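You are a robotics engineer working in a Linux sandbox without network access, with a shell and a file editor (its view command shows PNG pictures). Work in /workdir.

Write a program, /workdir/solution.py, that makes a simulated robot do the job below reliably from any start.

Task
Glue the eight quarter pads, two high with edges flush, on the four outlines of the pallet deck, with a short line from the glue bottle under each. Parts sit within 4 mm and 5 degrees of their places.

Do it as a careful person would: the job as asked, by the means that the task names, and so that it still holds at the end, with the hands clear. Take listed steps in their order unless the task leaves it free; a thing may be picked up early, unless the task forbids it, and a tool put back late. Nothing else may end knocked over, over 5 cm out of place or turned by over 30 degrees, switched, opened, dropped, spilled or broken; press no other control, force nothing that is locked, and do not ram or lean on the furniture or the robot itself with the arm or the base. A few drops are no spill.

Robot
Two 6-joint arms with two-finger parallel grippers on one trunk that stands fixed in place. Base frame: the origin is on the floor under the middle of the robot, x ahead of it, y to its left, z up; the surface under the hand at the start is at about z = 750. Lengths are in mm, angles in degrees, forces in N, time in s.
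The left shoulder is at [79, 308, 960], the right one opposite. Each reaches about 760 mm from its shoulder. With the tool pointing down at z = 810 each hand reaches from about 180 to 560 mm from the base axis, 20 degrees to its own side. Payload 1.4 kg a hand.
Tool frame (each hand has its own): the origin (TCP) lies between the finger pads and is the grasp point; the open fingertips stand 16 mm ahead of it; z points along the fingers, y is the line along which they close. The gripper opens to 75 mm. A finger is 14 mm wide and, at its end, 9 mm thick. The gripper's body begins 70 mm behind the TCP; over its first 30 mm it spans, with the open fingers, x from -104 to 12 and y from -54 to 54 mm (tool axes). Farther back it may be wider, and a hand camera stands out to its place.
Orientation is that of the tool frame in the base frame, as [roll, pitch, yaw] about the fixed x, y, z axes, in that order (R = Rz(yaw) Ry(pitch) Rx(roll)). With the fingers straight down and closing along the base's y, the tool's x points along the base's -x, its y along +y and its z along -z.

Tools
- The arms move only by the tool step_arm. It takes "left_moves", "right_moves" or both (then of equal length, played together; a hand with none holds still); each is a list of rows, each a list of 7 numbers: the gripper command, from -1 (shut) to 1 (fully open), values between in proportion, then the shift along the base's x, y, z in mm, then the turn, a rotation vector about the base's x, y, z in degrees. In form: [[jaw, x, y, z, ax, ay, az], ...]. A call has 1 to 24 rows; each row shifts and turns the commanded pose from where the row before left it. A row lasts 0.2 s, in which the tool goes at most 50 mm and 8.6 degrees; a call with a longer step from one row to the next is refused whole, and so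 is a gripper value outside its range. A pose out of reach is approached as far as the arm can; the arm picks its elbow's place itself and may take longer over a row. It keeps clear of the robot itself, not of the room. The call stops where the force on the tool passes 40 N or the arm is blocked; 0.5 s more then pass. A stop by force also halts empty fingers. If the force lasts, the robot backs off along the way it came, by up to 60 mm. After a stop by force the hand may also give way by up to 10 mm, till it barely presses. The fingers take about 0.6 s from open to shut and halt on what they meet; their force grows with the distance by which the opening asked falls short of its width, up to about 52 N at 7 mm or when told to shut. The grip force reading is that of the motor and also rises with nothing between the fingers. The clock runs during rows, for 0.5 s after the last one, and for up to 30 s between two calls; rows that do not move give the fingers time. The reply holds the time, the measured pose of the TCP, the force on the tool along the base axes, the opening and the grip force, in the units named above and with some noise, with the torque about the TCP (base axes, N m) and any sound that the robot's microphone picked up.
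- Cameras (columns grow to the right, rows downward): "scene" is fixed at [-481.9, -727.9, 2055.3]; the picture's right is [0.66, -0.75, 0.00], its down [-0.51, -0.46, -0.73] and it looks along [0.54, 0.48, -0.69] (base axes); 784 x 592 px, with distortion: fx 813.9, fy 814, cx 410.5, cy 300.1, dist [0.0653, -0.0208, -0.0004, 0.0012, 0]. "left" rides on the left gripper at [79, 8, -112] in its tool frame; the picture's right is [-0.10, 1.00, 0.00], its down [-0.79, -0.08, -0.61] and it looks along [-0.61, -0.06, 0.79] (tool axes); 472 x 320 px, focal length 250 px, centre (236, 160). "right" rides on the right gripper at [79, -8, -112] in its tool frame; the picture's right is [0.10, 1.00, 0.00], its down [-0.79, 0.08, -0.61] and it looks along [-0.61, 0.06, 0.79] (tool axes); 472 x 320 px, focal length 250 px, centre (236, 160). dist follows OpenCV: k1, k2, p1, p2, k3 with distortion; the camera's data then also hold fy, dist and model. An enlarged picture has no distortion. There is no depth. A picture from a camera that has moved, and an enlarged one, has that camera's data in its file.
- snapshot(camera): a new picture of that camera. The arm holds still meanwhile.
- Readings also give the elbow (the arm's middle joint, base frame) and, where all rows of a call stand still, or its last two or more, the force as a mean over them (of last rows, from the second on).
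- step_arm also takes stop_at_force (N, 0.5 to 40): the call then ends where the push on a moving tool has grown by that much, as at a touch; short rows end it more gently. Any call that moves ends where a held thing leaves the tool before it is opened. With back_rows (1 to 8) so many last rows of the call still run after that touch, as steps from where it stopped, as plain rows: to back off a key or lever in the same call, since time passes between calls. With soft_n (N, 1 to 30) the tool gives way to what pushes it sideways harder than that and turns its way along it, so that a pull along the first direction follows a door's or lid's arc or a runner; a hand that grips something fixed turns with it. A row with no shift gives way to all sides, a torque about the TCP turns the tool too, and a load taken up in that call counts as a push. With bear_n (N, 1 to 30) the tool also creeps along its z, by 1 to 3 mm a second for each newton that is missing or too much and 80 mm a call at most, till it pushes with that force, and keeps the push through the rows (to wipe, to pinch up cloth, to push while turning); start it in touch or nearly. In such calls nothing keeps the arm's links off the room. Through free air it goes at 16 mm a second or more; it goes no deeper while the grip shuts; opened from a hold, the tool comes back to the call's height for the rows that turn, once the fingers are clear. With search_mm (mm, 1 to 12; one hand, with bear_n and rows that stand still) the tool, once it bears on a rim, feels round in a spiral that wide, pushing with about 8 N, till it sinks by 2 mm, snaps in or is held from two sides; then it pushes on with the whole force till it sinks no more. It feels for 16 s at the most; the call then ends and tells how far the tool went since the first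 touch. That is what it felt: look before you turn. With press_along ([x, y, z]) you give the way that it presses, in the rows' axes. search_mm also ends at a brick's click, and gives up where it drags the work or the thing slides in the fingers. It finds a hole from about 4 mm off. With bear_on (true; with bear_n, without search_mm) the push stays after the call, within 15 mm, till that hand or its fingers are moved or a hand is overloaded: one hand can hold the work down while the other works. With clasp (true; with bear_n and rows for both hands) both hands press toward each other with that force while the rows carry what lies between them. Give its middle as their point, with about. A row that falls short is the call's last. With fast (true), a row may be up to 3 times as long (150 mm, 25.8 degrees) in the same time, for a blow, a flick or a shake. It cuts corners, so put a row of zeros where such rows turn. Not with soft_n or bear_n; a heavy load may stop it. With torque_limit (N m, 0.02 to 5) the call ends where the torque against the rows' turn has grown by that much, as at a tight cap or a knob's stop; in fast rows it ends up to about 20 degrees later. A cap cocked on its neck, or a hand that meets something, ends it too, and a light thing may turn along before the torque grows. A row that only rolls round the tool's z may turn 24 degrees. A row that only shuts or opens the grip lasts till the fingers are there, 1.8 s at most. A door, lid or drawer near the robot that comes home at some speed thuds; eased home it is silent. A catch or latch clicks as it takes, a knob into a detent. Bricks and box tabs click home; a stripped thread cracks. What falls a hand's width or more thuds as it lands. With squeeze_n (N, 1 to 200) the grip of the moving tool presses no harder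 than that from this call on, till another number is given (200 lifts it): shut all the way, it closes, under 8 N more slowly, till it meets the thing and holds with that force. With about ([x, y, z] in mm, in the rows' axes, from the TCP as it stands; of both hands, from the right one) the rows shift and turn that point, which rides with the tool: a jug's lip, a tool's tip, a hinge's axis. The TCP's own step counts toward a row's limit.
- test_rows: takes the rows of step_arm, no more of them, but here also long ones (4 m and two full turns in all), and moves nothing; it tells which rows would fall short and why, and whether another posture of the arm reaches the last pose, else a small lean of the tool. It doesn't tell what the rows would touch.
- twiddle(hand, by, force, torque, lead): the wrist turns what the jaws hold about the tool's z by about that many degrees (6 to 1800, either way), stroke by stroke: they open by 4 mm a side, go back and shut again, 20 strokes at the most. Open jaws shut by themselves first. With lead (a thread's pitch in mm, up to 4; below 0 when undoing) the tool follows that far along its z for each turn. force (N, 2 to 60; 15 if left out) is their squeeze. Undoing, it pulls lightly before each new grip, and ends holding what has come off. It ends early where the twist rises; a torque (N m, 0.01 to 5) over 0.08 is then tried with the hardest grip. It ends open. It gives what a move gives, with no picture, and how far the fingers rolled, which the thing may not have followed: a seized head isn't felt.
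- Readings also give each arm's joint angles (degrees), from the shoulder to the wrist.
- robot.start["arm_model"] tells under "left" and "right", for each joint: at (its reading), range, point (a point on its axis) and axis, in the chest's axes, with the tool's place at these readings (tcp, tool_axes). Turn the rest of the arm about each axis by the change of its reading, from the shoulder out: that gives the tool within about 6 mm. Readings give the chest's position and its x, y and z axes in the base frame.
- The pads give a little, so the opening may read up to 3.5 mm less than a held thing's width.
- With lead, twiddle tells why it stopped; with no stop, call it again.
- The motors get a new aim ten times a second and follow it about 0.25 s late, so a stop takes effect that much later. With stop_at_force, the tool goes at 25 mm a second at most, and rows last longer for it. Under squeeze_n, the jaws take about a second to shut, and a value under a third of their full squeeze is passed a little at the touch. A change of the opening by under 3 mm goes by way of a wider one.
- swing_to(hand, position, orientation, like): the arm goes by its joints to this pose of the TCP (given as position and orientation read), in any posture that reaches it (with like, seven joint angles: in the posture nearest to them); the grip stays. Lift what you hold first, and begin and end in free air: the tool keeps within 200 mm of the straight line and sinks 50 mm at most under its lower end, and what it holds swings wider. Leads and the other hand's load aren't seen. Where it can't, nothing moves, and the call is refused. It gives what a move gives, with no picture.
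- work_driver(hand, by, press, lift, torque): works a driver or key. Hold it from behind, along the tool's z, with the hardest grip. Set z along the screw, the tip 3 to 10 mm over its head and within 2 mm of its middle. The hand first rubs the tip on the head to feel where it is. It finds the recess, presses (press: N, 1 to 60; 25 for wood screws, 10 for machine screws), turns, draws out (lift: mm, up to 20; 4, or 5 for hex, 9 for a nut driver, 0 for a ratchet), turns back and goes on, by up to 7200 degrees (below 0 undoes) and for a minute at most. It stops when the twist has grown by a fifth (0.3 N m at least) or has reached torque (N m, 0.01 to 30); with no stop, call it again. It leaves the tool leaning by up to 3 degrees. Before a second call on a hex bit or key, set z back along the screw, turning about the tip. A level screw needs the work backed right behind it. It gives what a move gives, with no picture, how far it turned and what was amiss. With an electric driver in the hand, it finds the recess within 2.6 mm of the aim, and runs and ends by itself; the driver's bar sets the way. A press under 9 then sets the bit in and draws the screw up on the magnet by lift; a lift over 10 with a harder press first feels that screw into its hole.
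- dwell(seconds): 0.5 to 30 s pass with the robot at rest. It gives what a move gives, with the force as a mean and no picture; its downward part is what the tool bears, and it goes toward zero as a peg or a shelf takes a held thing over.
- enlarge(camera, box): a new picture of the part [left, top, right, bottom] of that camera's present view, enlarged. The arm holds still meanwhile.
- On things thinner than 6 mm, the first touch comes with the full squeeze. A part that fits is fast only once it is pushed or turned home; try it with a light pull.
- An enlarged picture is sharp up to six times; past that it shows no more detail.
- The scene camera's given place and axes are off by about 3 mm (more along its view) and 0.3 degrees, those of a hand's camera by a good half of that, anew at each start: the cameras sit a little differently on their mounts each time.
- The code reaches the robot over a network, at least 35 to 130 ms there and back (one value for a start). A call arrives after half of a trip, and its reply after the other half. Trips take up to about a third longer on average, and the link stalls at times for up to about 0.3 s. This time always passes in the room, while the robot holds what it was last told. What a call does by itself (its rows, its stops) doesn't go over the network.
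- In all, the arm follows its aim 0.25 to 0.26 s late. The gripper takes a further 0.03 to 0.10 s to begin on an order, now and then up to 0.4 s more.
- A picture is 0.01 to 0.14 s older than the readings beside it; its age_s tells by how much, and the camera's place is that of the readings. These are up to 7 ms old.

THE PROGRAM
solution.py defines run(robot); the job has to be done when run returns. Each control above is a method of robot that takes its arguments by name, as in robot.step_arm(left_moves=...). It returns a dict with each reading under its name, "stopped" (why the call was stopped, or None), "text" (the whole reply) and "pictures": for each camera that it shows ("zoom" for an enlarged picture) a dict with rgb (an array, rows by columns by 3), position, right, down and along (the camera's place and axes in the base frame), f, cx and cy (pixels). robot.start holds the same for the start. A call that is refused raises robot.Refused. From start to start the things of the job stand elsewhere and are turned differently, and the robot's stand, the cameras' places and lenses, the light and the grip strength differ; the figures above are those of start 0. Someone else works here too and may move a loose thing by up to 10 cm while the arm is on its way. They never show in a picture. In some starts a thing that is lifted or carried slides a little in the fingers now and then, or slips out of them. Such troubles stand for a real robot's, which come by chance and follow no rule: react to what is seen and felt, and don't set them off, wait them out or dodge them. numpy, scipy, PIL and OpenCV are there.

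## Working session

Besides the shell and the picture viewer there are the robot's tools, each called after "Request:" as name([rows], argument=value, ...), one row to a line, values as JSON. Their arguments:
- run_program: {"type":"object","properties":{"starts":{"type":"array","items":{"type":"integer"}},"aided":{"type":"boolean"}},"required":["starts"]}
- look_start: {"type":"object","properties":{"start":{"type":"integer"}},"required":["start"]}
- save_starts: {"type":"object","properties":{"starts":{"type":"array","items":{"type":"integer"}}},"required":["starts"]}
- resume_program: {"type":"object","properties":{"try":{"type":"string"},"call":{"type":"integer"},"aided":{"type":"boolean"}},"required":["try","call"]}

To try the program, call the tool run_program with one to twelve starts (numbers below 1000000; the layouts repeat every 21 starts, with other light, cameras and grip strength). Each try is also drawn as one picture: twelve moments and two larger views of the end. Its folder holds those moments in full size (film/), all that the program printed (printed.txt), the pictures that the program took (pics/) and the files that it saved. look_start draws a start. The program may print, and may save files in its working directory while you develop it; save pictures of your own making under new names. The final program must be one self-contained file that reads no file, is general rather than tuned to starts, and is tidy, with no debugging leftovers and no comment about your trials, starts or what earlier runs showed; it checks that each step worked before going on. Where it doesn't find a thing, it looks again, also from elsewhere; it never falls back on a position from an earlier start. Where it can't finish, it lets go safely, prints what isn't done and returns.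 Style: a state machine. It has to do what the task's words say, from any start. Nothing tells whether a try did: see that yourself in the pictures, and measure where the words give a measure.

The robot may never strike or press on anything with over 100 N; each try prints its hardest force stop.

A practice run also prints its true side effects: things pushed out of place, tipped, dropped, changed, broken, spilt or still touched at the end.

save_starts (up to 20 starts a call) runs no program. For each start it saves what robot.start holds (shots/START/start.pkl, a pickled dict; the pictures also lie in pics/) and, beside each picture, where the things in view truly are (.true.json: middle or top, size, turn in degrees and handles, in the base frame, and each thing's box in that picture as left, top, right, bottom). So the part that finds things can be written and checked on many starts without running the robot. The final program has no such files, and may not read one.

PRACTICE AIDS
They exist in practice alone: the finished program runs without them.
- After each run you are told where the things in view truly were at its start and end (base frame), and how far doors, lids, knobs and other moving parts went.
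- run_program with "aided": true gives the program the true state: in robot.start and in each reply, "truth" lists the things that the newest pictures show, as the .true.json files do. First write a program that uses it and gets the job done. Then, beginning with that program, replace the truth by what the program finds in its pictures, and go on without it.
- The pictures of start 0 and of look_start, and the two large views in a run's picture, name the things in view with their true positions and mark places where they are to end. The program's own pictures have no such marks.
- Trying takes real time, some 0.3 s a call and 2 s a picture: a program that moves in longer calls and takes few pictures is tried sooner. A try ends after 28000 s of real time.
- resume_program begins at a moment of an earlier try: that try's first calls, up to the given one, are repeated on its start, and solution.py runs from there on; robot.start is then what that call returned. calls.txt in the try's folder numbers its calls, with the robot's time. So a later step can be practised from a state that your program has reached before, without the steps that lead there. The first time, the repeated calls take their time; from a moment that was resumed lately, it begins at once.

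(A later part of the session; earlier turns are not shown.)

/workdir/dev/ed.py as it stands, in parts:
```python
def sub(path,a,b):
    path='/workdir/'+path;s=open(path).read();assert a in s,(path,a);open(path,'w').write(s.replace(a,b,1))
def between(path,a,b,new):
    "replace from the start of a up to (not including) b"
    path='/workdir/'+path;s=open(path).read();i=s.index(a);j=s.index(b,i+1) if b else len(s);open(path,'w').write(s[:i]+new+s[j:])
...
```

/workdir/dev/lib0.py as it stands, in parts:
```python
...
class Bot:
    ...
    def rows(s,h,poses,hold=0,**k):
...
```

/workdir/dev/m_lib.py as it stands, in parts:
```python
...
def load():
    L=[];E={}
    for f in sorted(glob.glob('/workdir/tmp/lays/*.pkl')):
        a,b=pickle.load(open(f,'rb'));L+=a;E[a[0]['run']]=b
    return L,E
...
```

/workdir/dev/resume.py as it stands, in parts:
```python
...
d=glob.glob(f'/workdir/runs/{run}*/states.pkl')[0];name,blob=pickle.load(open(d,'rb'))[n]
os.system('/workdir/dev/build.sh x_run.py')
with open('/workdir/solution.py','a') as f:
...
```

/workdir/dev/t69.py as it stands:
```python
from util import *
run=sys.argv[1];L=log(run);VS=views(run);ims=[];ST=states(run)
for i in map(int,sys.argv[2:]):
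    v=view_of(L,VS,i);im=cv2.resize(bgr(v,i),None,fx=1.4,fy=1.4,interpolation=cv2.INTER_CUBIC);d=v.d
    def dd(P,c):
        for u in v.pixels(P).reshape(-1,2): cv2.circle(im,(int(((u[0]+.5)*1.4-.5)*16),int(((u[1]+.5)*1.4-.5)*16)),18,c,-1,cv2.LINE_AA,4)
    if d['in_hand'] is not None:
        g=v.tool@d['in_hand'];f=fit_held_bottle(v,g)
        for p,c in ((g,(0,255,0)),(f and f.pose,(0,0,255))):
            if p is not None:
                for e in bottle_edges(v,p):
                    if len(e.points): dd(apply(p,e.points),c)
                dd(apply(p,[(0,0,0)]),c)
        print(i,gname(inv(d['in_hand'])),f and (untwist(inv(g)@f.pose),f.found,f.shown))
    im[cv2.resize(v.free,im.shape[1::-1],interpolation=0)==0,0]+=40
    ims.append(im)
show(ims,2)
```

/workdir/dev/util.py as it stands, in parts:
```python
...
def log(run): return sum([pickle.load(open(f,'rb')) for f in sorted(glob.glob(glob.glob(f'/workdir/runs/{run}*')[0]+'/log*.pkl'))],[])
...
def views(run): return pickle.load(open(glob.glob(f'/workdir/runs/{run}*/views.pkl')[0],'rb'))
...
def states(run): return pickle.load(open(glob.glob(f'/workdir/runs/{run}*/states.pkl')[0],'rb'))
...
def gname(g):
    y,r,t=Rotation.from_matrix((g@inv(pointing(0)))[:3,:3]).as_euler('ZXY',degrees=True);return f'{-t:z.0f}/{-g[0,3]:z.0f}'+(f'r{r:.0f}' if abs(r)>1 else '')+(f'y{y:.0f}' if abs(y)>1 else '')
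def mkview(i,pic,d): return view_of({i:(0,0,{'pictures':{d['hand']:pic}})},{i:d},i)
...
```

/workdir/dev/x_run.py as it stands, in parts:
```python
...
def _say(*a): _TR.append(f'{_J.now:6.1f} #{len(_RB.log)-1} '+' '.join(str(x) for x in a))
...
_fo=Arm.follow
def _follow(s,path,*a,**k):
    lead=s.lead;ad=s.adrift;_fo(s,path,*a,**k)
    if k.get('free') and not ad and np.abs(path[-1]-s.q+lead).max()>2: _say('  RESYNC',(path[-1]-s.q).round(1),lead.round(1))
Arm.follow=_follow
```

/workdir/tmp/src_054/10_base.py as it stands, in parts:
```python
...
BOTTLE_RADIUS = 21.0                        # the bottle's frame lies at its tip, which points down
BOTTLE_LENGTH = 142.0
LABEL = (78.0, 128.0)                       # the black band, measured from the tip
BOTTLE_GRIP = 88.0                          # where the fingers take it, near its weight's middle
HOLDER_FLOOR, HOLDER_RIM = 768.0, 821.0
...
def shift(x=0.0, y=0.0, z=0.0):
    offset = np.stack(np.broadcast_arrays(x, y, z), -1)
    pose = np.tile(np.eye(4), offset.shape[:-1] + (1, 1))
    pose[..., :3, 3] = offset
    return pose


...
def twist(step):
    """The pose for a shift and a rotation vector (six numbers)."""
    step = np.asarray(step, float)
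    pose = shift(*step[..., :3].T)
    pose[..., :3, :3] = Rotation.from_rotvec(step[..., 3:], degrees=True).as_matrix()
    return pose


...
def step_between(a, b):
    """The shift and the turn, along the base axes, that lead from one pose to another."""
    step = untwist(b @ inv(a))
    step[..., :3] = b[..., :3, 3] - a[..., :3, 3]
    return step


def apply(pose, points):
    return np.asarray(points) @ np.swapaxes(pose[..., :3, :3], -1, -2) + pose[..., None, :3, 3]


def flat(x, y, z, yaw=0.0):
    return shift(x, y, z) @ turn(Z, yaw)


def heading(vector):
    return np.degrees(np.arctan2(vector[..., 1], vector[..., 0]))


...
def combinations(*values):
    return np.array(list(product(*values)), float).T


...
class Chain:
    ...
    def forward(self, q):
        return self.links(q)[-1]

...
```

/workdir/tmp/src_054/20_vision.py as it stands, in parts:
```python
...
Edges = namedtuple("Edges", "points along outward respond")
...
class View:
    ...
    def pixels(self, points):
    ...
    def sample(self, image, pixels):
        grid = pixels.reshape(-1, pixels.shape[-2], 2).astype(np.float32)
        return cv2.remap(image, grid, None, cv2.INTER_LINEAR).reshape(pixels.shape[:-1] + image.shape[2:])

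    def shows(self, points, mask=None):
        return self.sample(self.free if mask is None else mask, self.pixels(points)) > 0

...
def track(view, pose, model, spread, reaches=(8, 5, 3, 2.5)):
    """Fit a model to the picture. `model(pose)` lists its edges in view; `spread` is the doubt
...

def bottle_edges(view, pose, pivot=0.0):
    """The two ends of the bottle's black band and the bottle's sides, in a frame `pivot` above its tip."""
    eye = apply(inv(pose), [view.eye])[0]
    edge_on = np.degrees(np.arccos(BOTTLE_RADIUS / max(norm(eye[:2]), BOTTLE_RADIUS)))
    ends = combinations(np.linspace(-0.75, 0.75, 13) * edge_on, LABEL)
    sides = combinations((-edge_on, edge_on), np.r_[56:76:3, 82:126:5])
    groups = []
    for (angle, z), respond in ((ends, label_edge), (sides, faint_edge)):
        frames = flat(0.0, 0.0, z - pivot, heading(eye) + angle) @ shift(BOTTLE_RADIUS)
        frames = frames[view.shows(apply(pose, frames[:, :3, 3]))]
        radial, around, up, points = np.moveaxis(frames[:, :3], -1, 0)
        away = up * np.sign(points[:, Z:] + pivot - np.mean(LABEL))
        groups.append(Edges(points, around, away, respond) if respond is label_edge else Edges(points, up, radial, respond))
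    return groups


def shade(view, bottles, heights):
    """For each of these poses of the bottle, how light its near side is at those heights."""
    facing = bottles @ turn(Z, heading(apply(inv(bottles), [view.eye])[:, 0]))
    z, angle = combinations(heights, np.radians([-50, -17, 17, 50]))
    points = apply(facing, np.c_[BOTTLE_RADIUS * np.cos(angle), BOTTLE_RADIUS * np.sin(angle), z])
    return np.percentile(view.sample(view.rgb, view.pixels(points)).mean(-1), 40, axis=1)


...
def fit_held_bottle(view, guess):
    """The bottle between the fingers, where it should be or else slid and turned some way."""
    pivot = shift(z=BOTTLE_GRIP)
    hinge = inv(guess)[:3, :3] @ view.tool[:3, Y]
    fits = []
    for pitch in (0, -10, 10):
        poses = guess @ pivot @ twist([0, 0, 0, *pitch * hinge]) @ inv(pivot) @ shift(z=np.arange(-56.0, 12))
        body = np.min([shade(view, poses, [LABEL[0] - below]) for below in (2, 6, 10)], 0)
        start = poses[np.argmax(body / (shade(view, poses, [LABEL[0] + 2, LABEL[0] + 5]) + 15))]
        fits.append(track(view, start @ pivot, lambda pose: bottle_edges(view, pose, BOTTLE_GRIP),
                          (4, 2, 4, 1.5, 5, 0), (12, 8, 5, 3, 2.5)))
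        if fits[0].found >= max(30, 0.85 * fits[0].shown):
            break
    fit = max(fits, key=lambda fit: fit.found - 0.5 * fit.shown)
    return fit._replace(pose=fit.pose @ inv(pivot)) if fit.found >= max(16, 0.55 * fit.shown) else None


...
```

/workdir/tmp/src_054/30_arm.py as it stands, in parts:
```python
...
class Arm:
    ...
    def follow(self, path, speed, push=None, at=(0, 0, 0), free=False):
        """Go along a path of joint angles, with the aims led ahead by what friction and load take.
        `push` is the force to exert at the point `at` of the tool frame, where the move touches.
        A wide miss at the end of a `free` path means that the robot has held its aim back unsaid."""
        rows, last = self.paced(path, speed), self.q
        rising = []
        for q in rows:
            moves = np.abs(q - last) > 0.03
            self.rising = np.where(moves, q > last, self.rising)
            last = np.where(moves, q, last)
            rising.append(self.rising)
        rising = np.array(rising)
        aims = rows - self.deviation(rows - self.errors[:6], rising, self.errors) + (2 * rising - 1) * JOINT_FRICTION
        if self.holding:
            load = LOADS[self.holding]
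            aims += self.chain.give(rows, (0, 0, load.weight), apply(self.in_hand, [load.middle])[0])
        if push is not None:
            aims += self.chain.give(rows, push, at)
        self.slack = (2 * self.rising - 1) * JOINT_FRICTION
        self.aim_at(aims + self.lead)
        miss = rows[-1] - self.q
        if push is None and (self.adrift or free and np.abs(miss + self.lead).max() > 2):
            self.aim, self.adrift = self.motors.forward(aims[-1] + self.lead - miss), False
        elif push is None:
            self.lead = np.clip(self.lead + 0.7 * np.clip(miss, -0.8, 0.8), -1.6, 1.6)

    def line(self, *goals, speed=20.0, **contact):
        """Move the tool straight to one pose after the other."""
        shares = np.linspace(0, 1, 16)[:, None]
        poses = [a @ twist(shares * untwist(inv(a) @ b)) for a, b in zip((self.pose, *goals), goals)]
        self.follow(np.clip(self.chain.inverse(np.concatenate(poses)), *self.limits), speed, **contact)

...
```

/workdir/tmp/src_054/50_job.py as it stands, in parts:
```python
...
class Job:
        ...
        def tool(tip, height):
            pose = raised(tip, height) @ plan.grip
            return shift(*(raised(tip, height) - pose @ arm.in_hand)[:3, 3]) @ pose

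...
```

View /workdir/tmp/m.png

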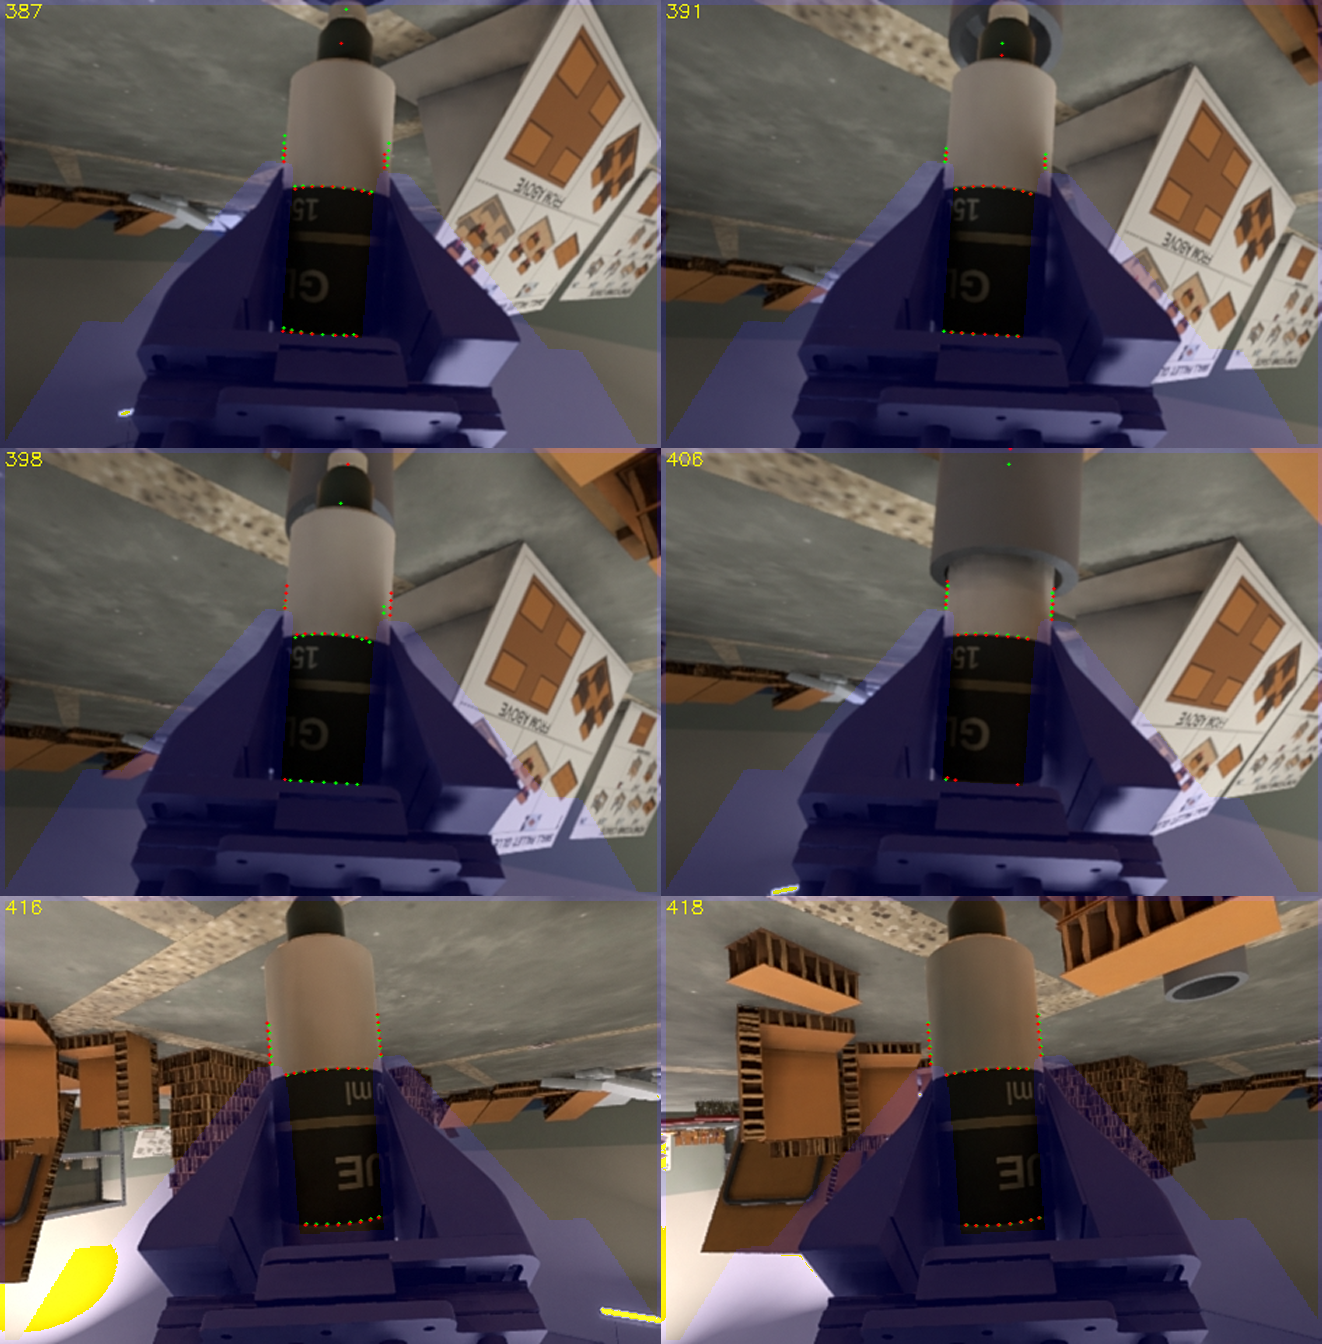

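```bash
cd /workdir/dev; cat > hb_collect.py <<'EOF'
from util import *
import os
out=[]
for D in sorted(glob.glob('/workdir/runs/05[234]*')):
    run=os.path.basename(D);L=log(run);VS=views(run);ST=states(run);ks=sorted(ST);first=None;last=-9
    for i in sorted(VS):
        d=VS[i]
        if d['holding']=='bottle' and d['in_hand'] is not None:
            k=max(k for k in ks if k<i)
            if ST[k][0]=='take_bottle': first=d['in_hand'];gid=(run,i)
            p=L[i][2]['pictures'][d['hand']];p=dict(p);p['rgb']=cv2.imencode('.png',np.asarray(p['rgb'],np.uint8))[1]
            if first is not None: out.append((run,i,gid,ST[k][0],first,p,{k:d[k] for k in ('hand','camera','tool','opening','in_hand')}))
pickle.dump(out,open('/workdir/tmp/hb.pkl','wb'));print(len(out))
EOF
timeout 400 python hb_collect.py; ls -la ../tmp/hb.pkl
cat > hb_sh.py <<'EOF'
from util import *
data=pickle.load(open('/workdir/tmp/hb.pkl','rb'));R=[]
for run,i,gid,st,first,p,d in data:
    if st!='take_bottle': continue
    p=dict(p);p['rgb']=cv2.imdecode(p['rgb'],1);v=mkview(i,p,d);g=v.tool@first;f=fit_held_bottle(v,g)
    if not f or f.found<27: continue
    eye=apply(inv(f.pose),[v.eye])[0];a=np.radians(heading(eye)+np.linspace(-40,40,9));zs=np.arange(20,50,.25)
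    P=np.stack(np.broadcast_arrays(21*np.cos(a)[:,None],21*np.sin(a)[:,None],zs),-1)
    if not v.shows(apply(f.pose,P[:,40])).all(): R.append((gname(inv(first)),np.nan));continue
    c=np.log(v.sample(v.smooth,v.pixels(apply(f.pose,P)))+8);s=np.median(norm(c[:,6:]-c[:,:-6],axis=-1),0)
    R.append((gname(inv(first)),zs[3:-3][s.argmax()]))
print(sorted(R))
EOF
timeout 200 python hb_sh.py | sed 's/np.float64//g'
```

```text
649
-rw-r--r-- 1 agent agent 141004028 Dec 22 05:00 ../tmp/hb.pkl
[('30/-1', (33.25)), ('30/-1', (33.75)), ('30/-1', (34.0)), ('30/-1', (34.0)), ('30/-2', (33.75)), ('30/-2', (33.75)), ('30/-2', (34.0)), ('30/-2', (34.0)), ('30/-2', (34.0)), ('30/-2', (34.25)), ('30/-3', (33.5)), ('30/-3', (33.75)), ('30/-3', (33.75)), ('30/0', (33.5)), ('30/0', (33.75)), ('30/0', (33.75)), ('30/1', (33.75)), ('31/-3', (33.25)), ('40/-1', (34.0)), ('40/-1', (34.0)), ('40/-1', (34.0)), ('40/-1', (34.0)), ('40/-1', (34.0)), ('40/-1', (34.25)), ('40/-1', (34.25)), ('40/-1', (34.25)), ('40/-1', (34.25)), ('40/-1', (34.25)), ('40/-1', (34.25)), ('40/-1', (34.5)), ('40/-1', (35.0)), ('40/-2', (34.0)), ('40/-2', (34.25)), ('40/-2', (34.5)), ('40/-2', (34.75)), ('40/-3', (33.75)), ('40/-3', (34.0)), ('40/0', (33.75)), ('40/0', (34.0)), ('40/0', (34.25)), ('40/1', (33.25)), ('40/1', (34.25)), ('40/1', (34.75)), ('40/2', (33.75)), ('41/-3', (34.0)), ('41/-3', (34.25)), ('50/-1', (21.25)), ('50/-1', (21.75)), ('50/-1', (22.0)), ('50/-1', (23.5)), ('50/-1', (32.5)), ('50/-1', (33.0)), ('50/-1', (33.0)), ('50/-1', (33.5)), ('50/-1', (33.5)), ('50/-1', (33.75)), ('50/-1', (33.75)), ('50/-1', (33.75)), ('50/-1', (34.0)), ('50/-2', (33.25)), ('50/-3', (32.75)), ('50/0', (21.75)), ('50/0', (32.75)), ('50/0', (32.75)), ('50/0', (33.75)), ('50/0', (33.75)), ('50/0', (34.25)), ('50/0', nan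), ('50/0', (21.25)), ('50/0', (32.75)), ('50/0', (33.0)), ('50/0', (33.75)), ('50/1', nan), ('50/1', (33.0)), ('50/1', (33.0)), ('50/1', nan), ('50/1', (33.5)), ('50/1', (33.75)), ('50/1', (34.25)), ('51/-2', (32.75)), ('51/-4', (27.5)), ('60/-1', (20.75)), ('60/-1', (21.75)), ('60/-1', (23.75)), ('60/-1', (30.25)), ('60/-1', (31.75)), ('60/0', (28.75)), ('60/0', (30.5)), ('60/0', (32.25)), ('60/0', nan), ('60/0', (21.75)), ('60/0', (28.5)), ('60/0', (31.0)), ('60/0', (31.25)), ('60/0', (31.5)), ('60/0', (31.75)), ('60/0', (31.75)), ('60/0', (32.25)), ('60/0', (32.25)), ('60/0', (33.5)), ('60/0', (33.5)), ('60/1', (26.5)), ('60/1', (29.0)), ('60/1', nan), ('60/1', (32.0)), ('60/1', (32.25)), ('60/2', (32.0))]
```

```bash
cd /workdir/dev; cat > hb_test.py <<'EOF'
from util import *
data=pickle.load(open('/workdir/tmp/hb.pkl','rb'))
def edges2(view, pose, pivot, bare, far):
    eye = apply(inv(pose), [view.eye])[0]
    edge_on = np.degrees(np.arccos(BOTTLE_RADIUS / max(norm(eye[:2]), BOTTLE_RADIUS)))
    ends = combinations(np.linspace(-0.75, 0.75, 13) * edge_on, ((34.0,)+LABEL[:1+far]) if bare else LABEL[:1+far])
    sides = combinations((-edge_on, edge_on), np.r_[38 if bare else 56:76:3, 82:126:5])
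    groups = []
    for (angle, z), respond in ((ends, label_edge), (sides, faint_edge)):
        frames = flat(0.0, 0.0, z - pivot, heading(eye) + angle) @ shift(BOTTLE_RADIUS)
        frames = frames[view.shows(apply(pose, frames[:, :3, 3]))]
        radial, around, up, points = np.moveaxis(frames[:, :3], -1, 0)
        away = up * np.where(np.abs(points[:, Z:] + pivot - LABEL[0])<1,-1,1)
        groups.append(Edges(points, around, away, respond) if respond is label_edge else Edges(points, up, radial, respond))
    return groups
def fit2(view, guess, far):
    pivot = shift(z=BOTTLE_GRIP);bare=guess[Z,3]>HOLDER_FLOOR+15
    hinge = inv(guess)[:3, :3] @ view.tool[:3, Y]
    fits = []
    for pitch in (0, -10, 10) if bare else (0,):
        poses = guess @ pivot @ twist([0, 0, 0, *pitch * hinge]) @ inv(pivot) @ shift(z=np.arange(-56.0, 12))
        body = np.min([shade(view, poses, [LABEL[0] - below]) for below in (2, 6, 10)], 0)
        start = poses[np.argmax(body / (shade(view, poses, [LABEL[0] + 2, LABEL[0] + 5]) + 15))]
        fits.append(track(view, start @ pivot, lambda pose: edges2(view, pose, BOTTLE_GRIP,bare,far),
                          (4, 2, 4, 1.5, 5, 0) if bare else (2,2,4,1,1,0), (12, 8, 5, 3, 2.5)))
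        if fits[0].found >= max(30, 0.85 * fits[0].shown):
            break
    fit = max(fits, key=lambda fit: fit.found - 0.5 * fit.shown)
    return fit._replace(pose=fit.pose @ inv(pivot))
V={'old':lambda v,g:fit_held_bottle(v,g),'far':lambda v,g:fit2(v,g,1),'near':lambda v,g:fit2(v,g,0)}
R={k:{} for k in V};cur={}
for run,i,gid,st,first,p,d in data:
    p=dict(p);p['rgb']=cv2.imdecode(p['rgb'],1);v=mkview(i,p,d)
    for k,f in V.items():
        h=cur.setdefault((k,gid),first);r=f(v,v.tool@h)
        if r: cur[k,gid]=inv(v.tool)@r.pose
        R[k].setdefault(gid,[]).append((i,(v.tool@h)[Z,3]>783,r and step_between(first,inv(v.tool)@r.pose),r and (r.found,r.shown),gname(inv(first))))
pickle.dump(R,open('/workdir/tmp/hbR.pkl','wb'))
for k in V:
    for t in ('3','4','5','6'):
        G=[g for g in R[k].values() if g[0][4][0]==t];dev=[];off=[];none=0;sh=[];devh=[]
        for g in G:
            S=np.array([x[2] for x in g if x[2] is not None and x[1]]);none+=sum(x[2] is None for x in g)
            if not len(S): continue
            m=np.median(S,0);dev+=list(norm((S-m)[:,:3],axis=1));off.append(norm(m[:3]));sh+=[x[3] for x in g if x[3]]
            devh+=[norm((x[2]-m)[:3]) for x in g if x[2] is not None and not x[1]]
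        sh=np.array(sh)
        print(k,t,len(G),'none',none,'dev',np.percentile(dev,[50,90,99,100]),'holder',np.percentile(devh,[50,90,100]),'off',np.percentile(off,[50,90,100]),'found',np.percentile(sh[:,0],[0,2,50]),'share',np.percentile(sh[:,0]/sh[:,1],[0,2,50]))
EOF
OMP_NUM_THREADS=1 timeout 550 python hb_test.py
```

```text
old 3 18 none 0 dev [0.7  3.72 7.66 8.03] holder [0.94 5.04 8.62] off [1.68 5.41 8.81] found [27. 28. 32.] share [0.82 0.85 0.94]
old 4 30 none 0 dev [ 1.23  4.18 11.51 15.08] holder [ 1.41  5.29 22.84] off [ 2.76  4.38 17.82] found [18.   22.04 31.  ] share [0.83 0.87 1.  ]
old 5 37 none 0 dev [ 1.35  4.73  9.73 11.29] holder [1.09 6.76 9.42] off [ 2.06  8.61 41.91] found [17.   21.16 29.  ] share [0.75 0.82 0.97]
old 6 33 none 0 dev [ 1.52  9.66 24.   32.18] holder [ 2.31  6.94 36.69] off [ 3.39 13.67 33.34] found [16.   17.16 28.  ] share [0.68 0.74 0.97]
far 3 18 none 0 dev [0.22 3.71 8.43 8.46] holder [0.33 4.55 8.42] off [1.67 5.01 9.07] found [28.   29.98 52.  ] share [0.74 0.79 0.91]
far 4 30 none 0 dev [ 0.33  1.96  4.37 14.57] holder [ 0.29  2.8  14.6 ] off [2.54 3.69 6.19] found [17. 28. 50.] share [0.65 0.72 0.91]
far 5 37 none 0 dev [ 0.46  2.29  6.52 11.53] holder [0.84 2.25 4.99] off [ 3.73  9.74 41.9 ] found [16.   26.08 45.  ] share [0.64 0.68 0.84]
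far 6 33 none 0 dev [ 1.28  4.27 32.24 40.77] holder [ 1.12  4.38 32.45] off [ 4.49  8.3  33.41] found [15. 26. 41.] share [0.57 0.6  0.8 ]
near 3 18 none 0 dev [0.55 4.33 8.46 8.71] holder [1.24 4.72 7.19] off [1.66 4.89 8.58] found [19.   20.98 44.  ] share [0.42 0.78 0.9 ]
near 4 30 none 0 dev [ 0.72  2.06 11.2  13.72] holder [ 0.87  2.25 13.76] off [2.74 3.59 6.65] found [16.   20.68 42.  ] share [0.51 0.77 0.9 ]
near 5 37 none 0 dev [ 0.72  3.44  6.03 11.41] holder [0.9  2.67 5.62] off [ 4.19 10.26 41.92] found [16. 19. 38.] share [0.65 0.7  0.83]
near 6 33 none 0 dev [ 1.63  5.1  18.32 24.02] holder [1.43 5.33 6.29] off [ 5.07  8.45 33.34] found [16.   17.16 33.  ] share [0.38 0.62 0.76]
```

```bash
cd /workdir/dev; cat > hb_o.py <<'EOF'
from util import *
R=pickle.load(open('/workdir/tmp/hbR.pkl','rb'))
for gid,g in R['far'].items():
    S=np.array([x[2] for x in g]);m=np.median(S,0)
    if norm((S-m)[:,:3],axis=1).max()>6 or norm(m[:3])>8:
        print(gid,g[0][4])
        for k in ('old','far'): print('   ',k,' '.join(f'{x[0]}{"" if x[1] else "h"}:({x[2][0]:.0f},{x[2][2]:.0f},{x[2][4]:.0f}°){x[3][0]}/{x[3][1]}' for x in R[k][gid]))
EOF
python hb_o.py
```

```text
('052_start102', 301) 50/1
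    old 301:(38,18,1°)47/49 305:(37,18,0°)47/49 313h:(38,18,0°)45/49
    far 301:(38,18,1°)50/52 305:(37,18,0°)50/52 313h:(38,18,0°)45/49
('052_start108', 62) 50/-1
    old 62:(2,1,0°)34/34 64:(1,2,-0°)31/34 73:(5,5,-0°)35/35 80:(7,4,1°)34/35 89:(6,5,-0°)32/35 96:(7,4,1°)35/35 105h:(6,4,0°)35/35
    far 62:(3,0,1°)51/59 64:(3,0,1°)51/59 73:(8,3,2°)51/61 80:(8,3,2°)47/60 89:(8,3,2°)51/61 96:(8,3,2°)53/60 105h:(7,4,1°)34/35
('052_start108', 299) 60/1
    old 299:(5,2,-0°)35/35 333:(2,11,-4°)35/36 338h:(5,8,-2°)34/35
    far 299:(6,1,0°)51/61 333:(4,9,-3°)50/61 338h:(4,8,-3°)34/35
('053_start1008', 392) 50/0
    old 392:(32,25,-0°)47/49 396:(31,25,-1°)46/49 402h:(32,25,-0°)46/49
    far 392:(32,25,-0°)49/53 396:(32,25,-1°)50/53 402h:(32,25,-0°)46/49
('053_start1011', 74) 50/0
    old 74:(2,-2,1°)30/30 76:(3,2,0°)32/33 82:(10,6,1°)35/37 91:(11,6,1°)32/37 97:(10,6,1°)35/37 105:(10,7,1°)37/37 113h:(10,6,1°)37/37
    far 74:(2,-2,1°)49/54 76:(5,0,2°)52/60 82:(12,5,2°)55/62 91:(12,4,2°)46/62 97:(11,5,2°)53/62 105:(11,5,2°)54/62 113h:(11,6,1°)37/37
('053_start1012', 42) 30/0
    old 42:(0,1,-0°)30/30 44:(1,1,1°)31/31 50:(4,5,-0°)35/35 56:(6,9,-0°)35/37 63:(7,10,0°)35/37 69:(7,10,1°)35/37 75h:(7,10,0°)34/37
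    far 42:(0,1,-0°)51/55 44:(-0,1,-0°)51/55 50:(4,5,0°)59/60 56:(7,9,0°)57/62 63:(7,10,1°)57/62 69:(7,10,0°)57/62 75h:(7,10,0°)34/37
('053_start1012', 243) 30/-2
    old 243:(1,0,0°)33/34 245:(4,4,0°)33/35 252:(4,7,-1°)35/36 258:(5,7,-0°)34/36 265:(7,11,0°)35/38 271:(6,11,-0°)35/37 274h:(6,11,-0°)34/37
    far 243:(1,0,-0°)54/58 245:(3,4,-0°)54/60 252:(5,7,-0°)61/62 258:(5,7,-0°)59/62 265:(7,11,-0°)53/63 271:(7,11,-0°)57/63 274h:(7,11,-0°)34/37
('053_start1018', 81) 60/0
    old 81:(29,9,2°)42/43 85:(28,10,1°)39/43 92h:(30,8,2°)43/43
    far 81:(30,8,2°)48/50 85:(29,10,1°)45/50 92h:(29,9,1°)43/43
('053_start1018', 101) 60/1
    old 101:(8,-12,6°)22/29 103:(1,-3,1°)28/30 110:(1,-2,1°)29/30 116:(6,-4,4°)32/32 125:(5,-3,3°)32/32 131:(13,-14,9°)24/32 140:(16,-31,20°)29/31 146:(19,-42,26°)26/30 151:(13,-36,26°)29/29 155h:(18,-47,29°)25/30
    far 101:(3,-4,2°)32/54 103:(2,-4,2°)40/54 110:(2,-4,2°)47/55 116:(6,-4,4°)43/57 125:(7,-5,4°)43/57 131:(7,-5,3°)37/57 140:(16,-32,20°)43/56 146:(18,-44,28°)36/55 151:(14,-38,26°)41/55 155h:(13,-37,26°)28/29
('053_start1018', 322) 60/1
    old 322:(30,13,1°)43/45 326:(31,12,2°)45/45 329h:(32,11,2°)44/45
    far 322:(31,12,1°)47/50 326:(31,12,1°)50/50 329h:(31,11,2°)44/45
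('053_start1019', 61) 50/1
    old 61:(32,19,2°)46/48 65:(31,19,2°)45/48 71h:(32,19,2°)47/48
    far 61:(32,19,2°)52/55 65:(32,18,2°)52/55 71h:(32,18,2°)48/48
('053_start1025', 327) 60/-1
    old 327:(0,0,-0°)29/30 459:(1,12,-4°)34/36 463h:(1,12,-4°)34/36
    far 327:(1,-1,0°)43/55 459:(4,9,-2°)48/61 463h:(4,9,-2°)33/36
('053_start1025', 652) 40/0
    old 652:(2,-2,1°)31/31 654:(-1,-0,-1°)30/30 660:(11,9,0°)38/39 666h:(11,9,1°)38/39
    far 652:(2,-2,1°)51/56 654:(2,-2,1°)50/56 660:(11,9,1°)58/64 666h:(11,9,1°)38/39
('054_start123', 58) 60/0
    old 58:(-2,1,-2°)28/30 60:(8,1,1°)32/36 69:(9,0,2°)35/36 77:(9,-0,2°)32/36 83:(8,2,1°)34/36 91:(9,-0,2°)34/36 99h:(9,0,2°)35/36
    far 58:(1,-2,0°)40/54 60:(12,-4,4°)42/61 69:(10,-1,2°)50/61 77:(12,-4,4°)49/61 83:(12,-4,4°)41/61 91:(9,-0,2°)50/61 99h:(9,0,2°)36/36
```

```bash
cd /workdir/dev; cat > e.py <<'EOF'
from ed import *
sub(B,'''LABEL = (78.0, 128.0)                       # the black band, measured from the tip
''','''BOTTLE_NECK = 34.0                          # where its white body begins, measured from the tip
LABEL = (78.0, 128.0)                       # the black band round that body
''')
between(V,'def bottle_edges(','    groups = []','''def bottle_edges(view, pose, pivot=0.0, bare=False):
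    """The two ends of the bottle's black band and the bottle's sides, in a frame `pivot` above its tip.
    Where it is `bare`, out of its holder, the lower end of its body shows as well."""
    eye = apply(inv(pose), [view.eye])[0]
    edge_on = np.degrees(np.arccos(BOTTLE_RADIUS / max(norm(eye[:2]), BOTTLE_RADIUS)))
    ends = combinations(np.linspace(-0.75, 0.75, 13) * edge_on, LABEL + (BOTTLE_NECK,) * bare)
    sides = combinations((-edge_on, edge_on), np.r_[38 if bare else 56:76:3, 82:126:5])
''')
sub(V,'''        away = up * np.sign(points[:, Z:] + pivot - np.mean(LABEL))
        groups.append(Edges(points, around, away, respond) if''','''        to_white = np.where(np.isclose(points[:, Z:] + pivot, LABEL[0]), -up, up)
        groups.append(Edges(points, around, to_white, respond) if''')
sub(V,'''    pivot = shift(z=BOTTLE_GRIP)
    hinge''','''    pivot, bare = shift(z=BOTTLE_GRIP), bool(guess[Z, 3] > HOLDER_FLOOR + 15)
    hinge''')
sub(V,'for pitch in (0, -10, 10):','for pitch in (0, -10, 10) if bare else (0,):')
sub(V,'''bottle_edges(view, pose, BOTTLE_GRIP),
                          (4, 2, 4, 1.5, 5, 0), (12''','''bottle_edges(view, pose, BOTTLE_GRIP, bare),
                          (4, 2, 4, 1.5, 5, 0) if bare else (2, 2, 4, 1, 1, 0), (12''')
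sub(V,'max(16, 0.55 * fit.shown) else None','max(13, 0.5 * fit.shown) else None')
between(A,'''        if push is None and (self.adrift''','''    def line(self''','''        reached, expected = self.chain.forward(np.array([self.q, rows[-1] + self.lead]))
        astray = np.abs(miss + self.lead).max() > 2 and norm(step_between(reached, expected) * [1, 1, 1, 3, 3, 3]) > 13
        if push is None and (self.adrift or free and astray):
            self.aim, self.lead, self.adrift = self.motors.forward(aims[-1] - miss), np.zeros(6), False
        elif push is None:
            self.lead = np.clip(self.lead + 0.7 * np.clip(miss, -0.8, 0.8), -1.6, 1.6)

''')
s=open('x_run.py').read()
i=s.index('def _follow');j=s.index('Arm.follow=_follow')
s=s[:i]+'''def _follow(s,path,*a,**k):
    lead=s.lead;ad=s.adrift;_fo(s,path,*a,**k)
    if k.get('free') and not ad:
        d=step_between(*s.chain.forward(np.array([s.q,path[-1]+lead])));n=norm(d*[1,1,1,3,3,3])
        if n>8: _say('  RESYNC' if not s.lead.any() else '  wide',round(n,1),d.round(1),(path[-1]-s.q).round(1),lead.round(1))
'''+s[j:]
open('x_run.py','w').write(s)
EOF
PYTHONPATH=. python e.py; ./build.sh x_run.py; grep -n "astray" -B6 -A6 ../src/30_arm.py; OMP_NUM_THREADS=1 timeout 100 python t69.py 054_start118 387 391 398 406 416 418
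```

```text
178-        if push is not None:
179-            aims += self.chain.give(rows, push, at)
180-        self.slack = (2 * self.rising - 1) * JOINT_FRICTION
181-        self.aim_at(aims + self.lead)
182-        miss = rows[-1] - self.q
183-        reached, expected = self.chain.forward(np.array([self.q, rows[-1] + self.lead]))
184:        astray = np.abs(miss + self.lead).max() > 2 and norm(step_between(reached, expected) * [1, 1, 1, 3, 3, 3]) > 13
185:        if push is None and (self.adrift or free and astray):
186-            self.aim, self.lead, self.adrift = self.motors.forward(aims[-1] - miss), np.zeros(6), False
187-        elif push is None:
188-            self.lead = np.clip(self.lead + 0.7 * np.clip(miss, -0.8, 0.8), -1.6, 1.6)
189-
190-    def line(self, *goals, speed=20.0, **contact):
191-        """Move the tool straight to one pose after the other."""
387 49/4 (array([-1.85,  0.83,  0.98, -0.03, -0.93, -0.  ]), 35, 41)
391 38/6 (array([-20.83,   0.87,  -0.41,  -0.03,  11.11,   0.  ]), 40, 45)
398 34/6 (array([-25.53,   0.62,   0.28,  -0.1 ,  14.07,   0.  ]), 36, 41)
406 46/2 (array([-1.53,  0.  ,  0.61,  0.01,  0.19, -0.  ]), 16, 16)
416 50/0 (array([-3.43, -0.11, -0.16,  0.05,  1.19,  0.  ]), 44, 54)
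418 51/-2 (array([-0.85, -0.58, -0.13, -0.19,  0.47,  0.  ]), 37, 54)
```

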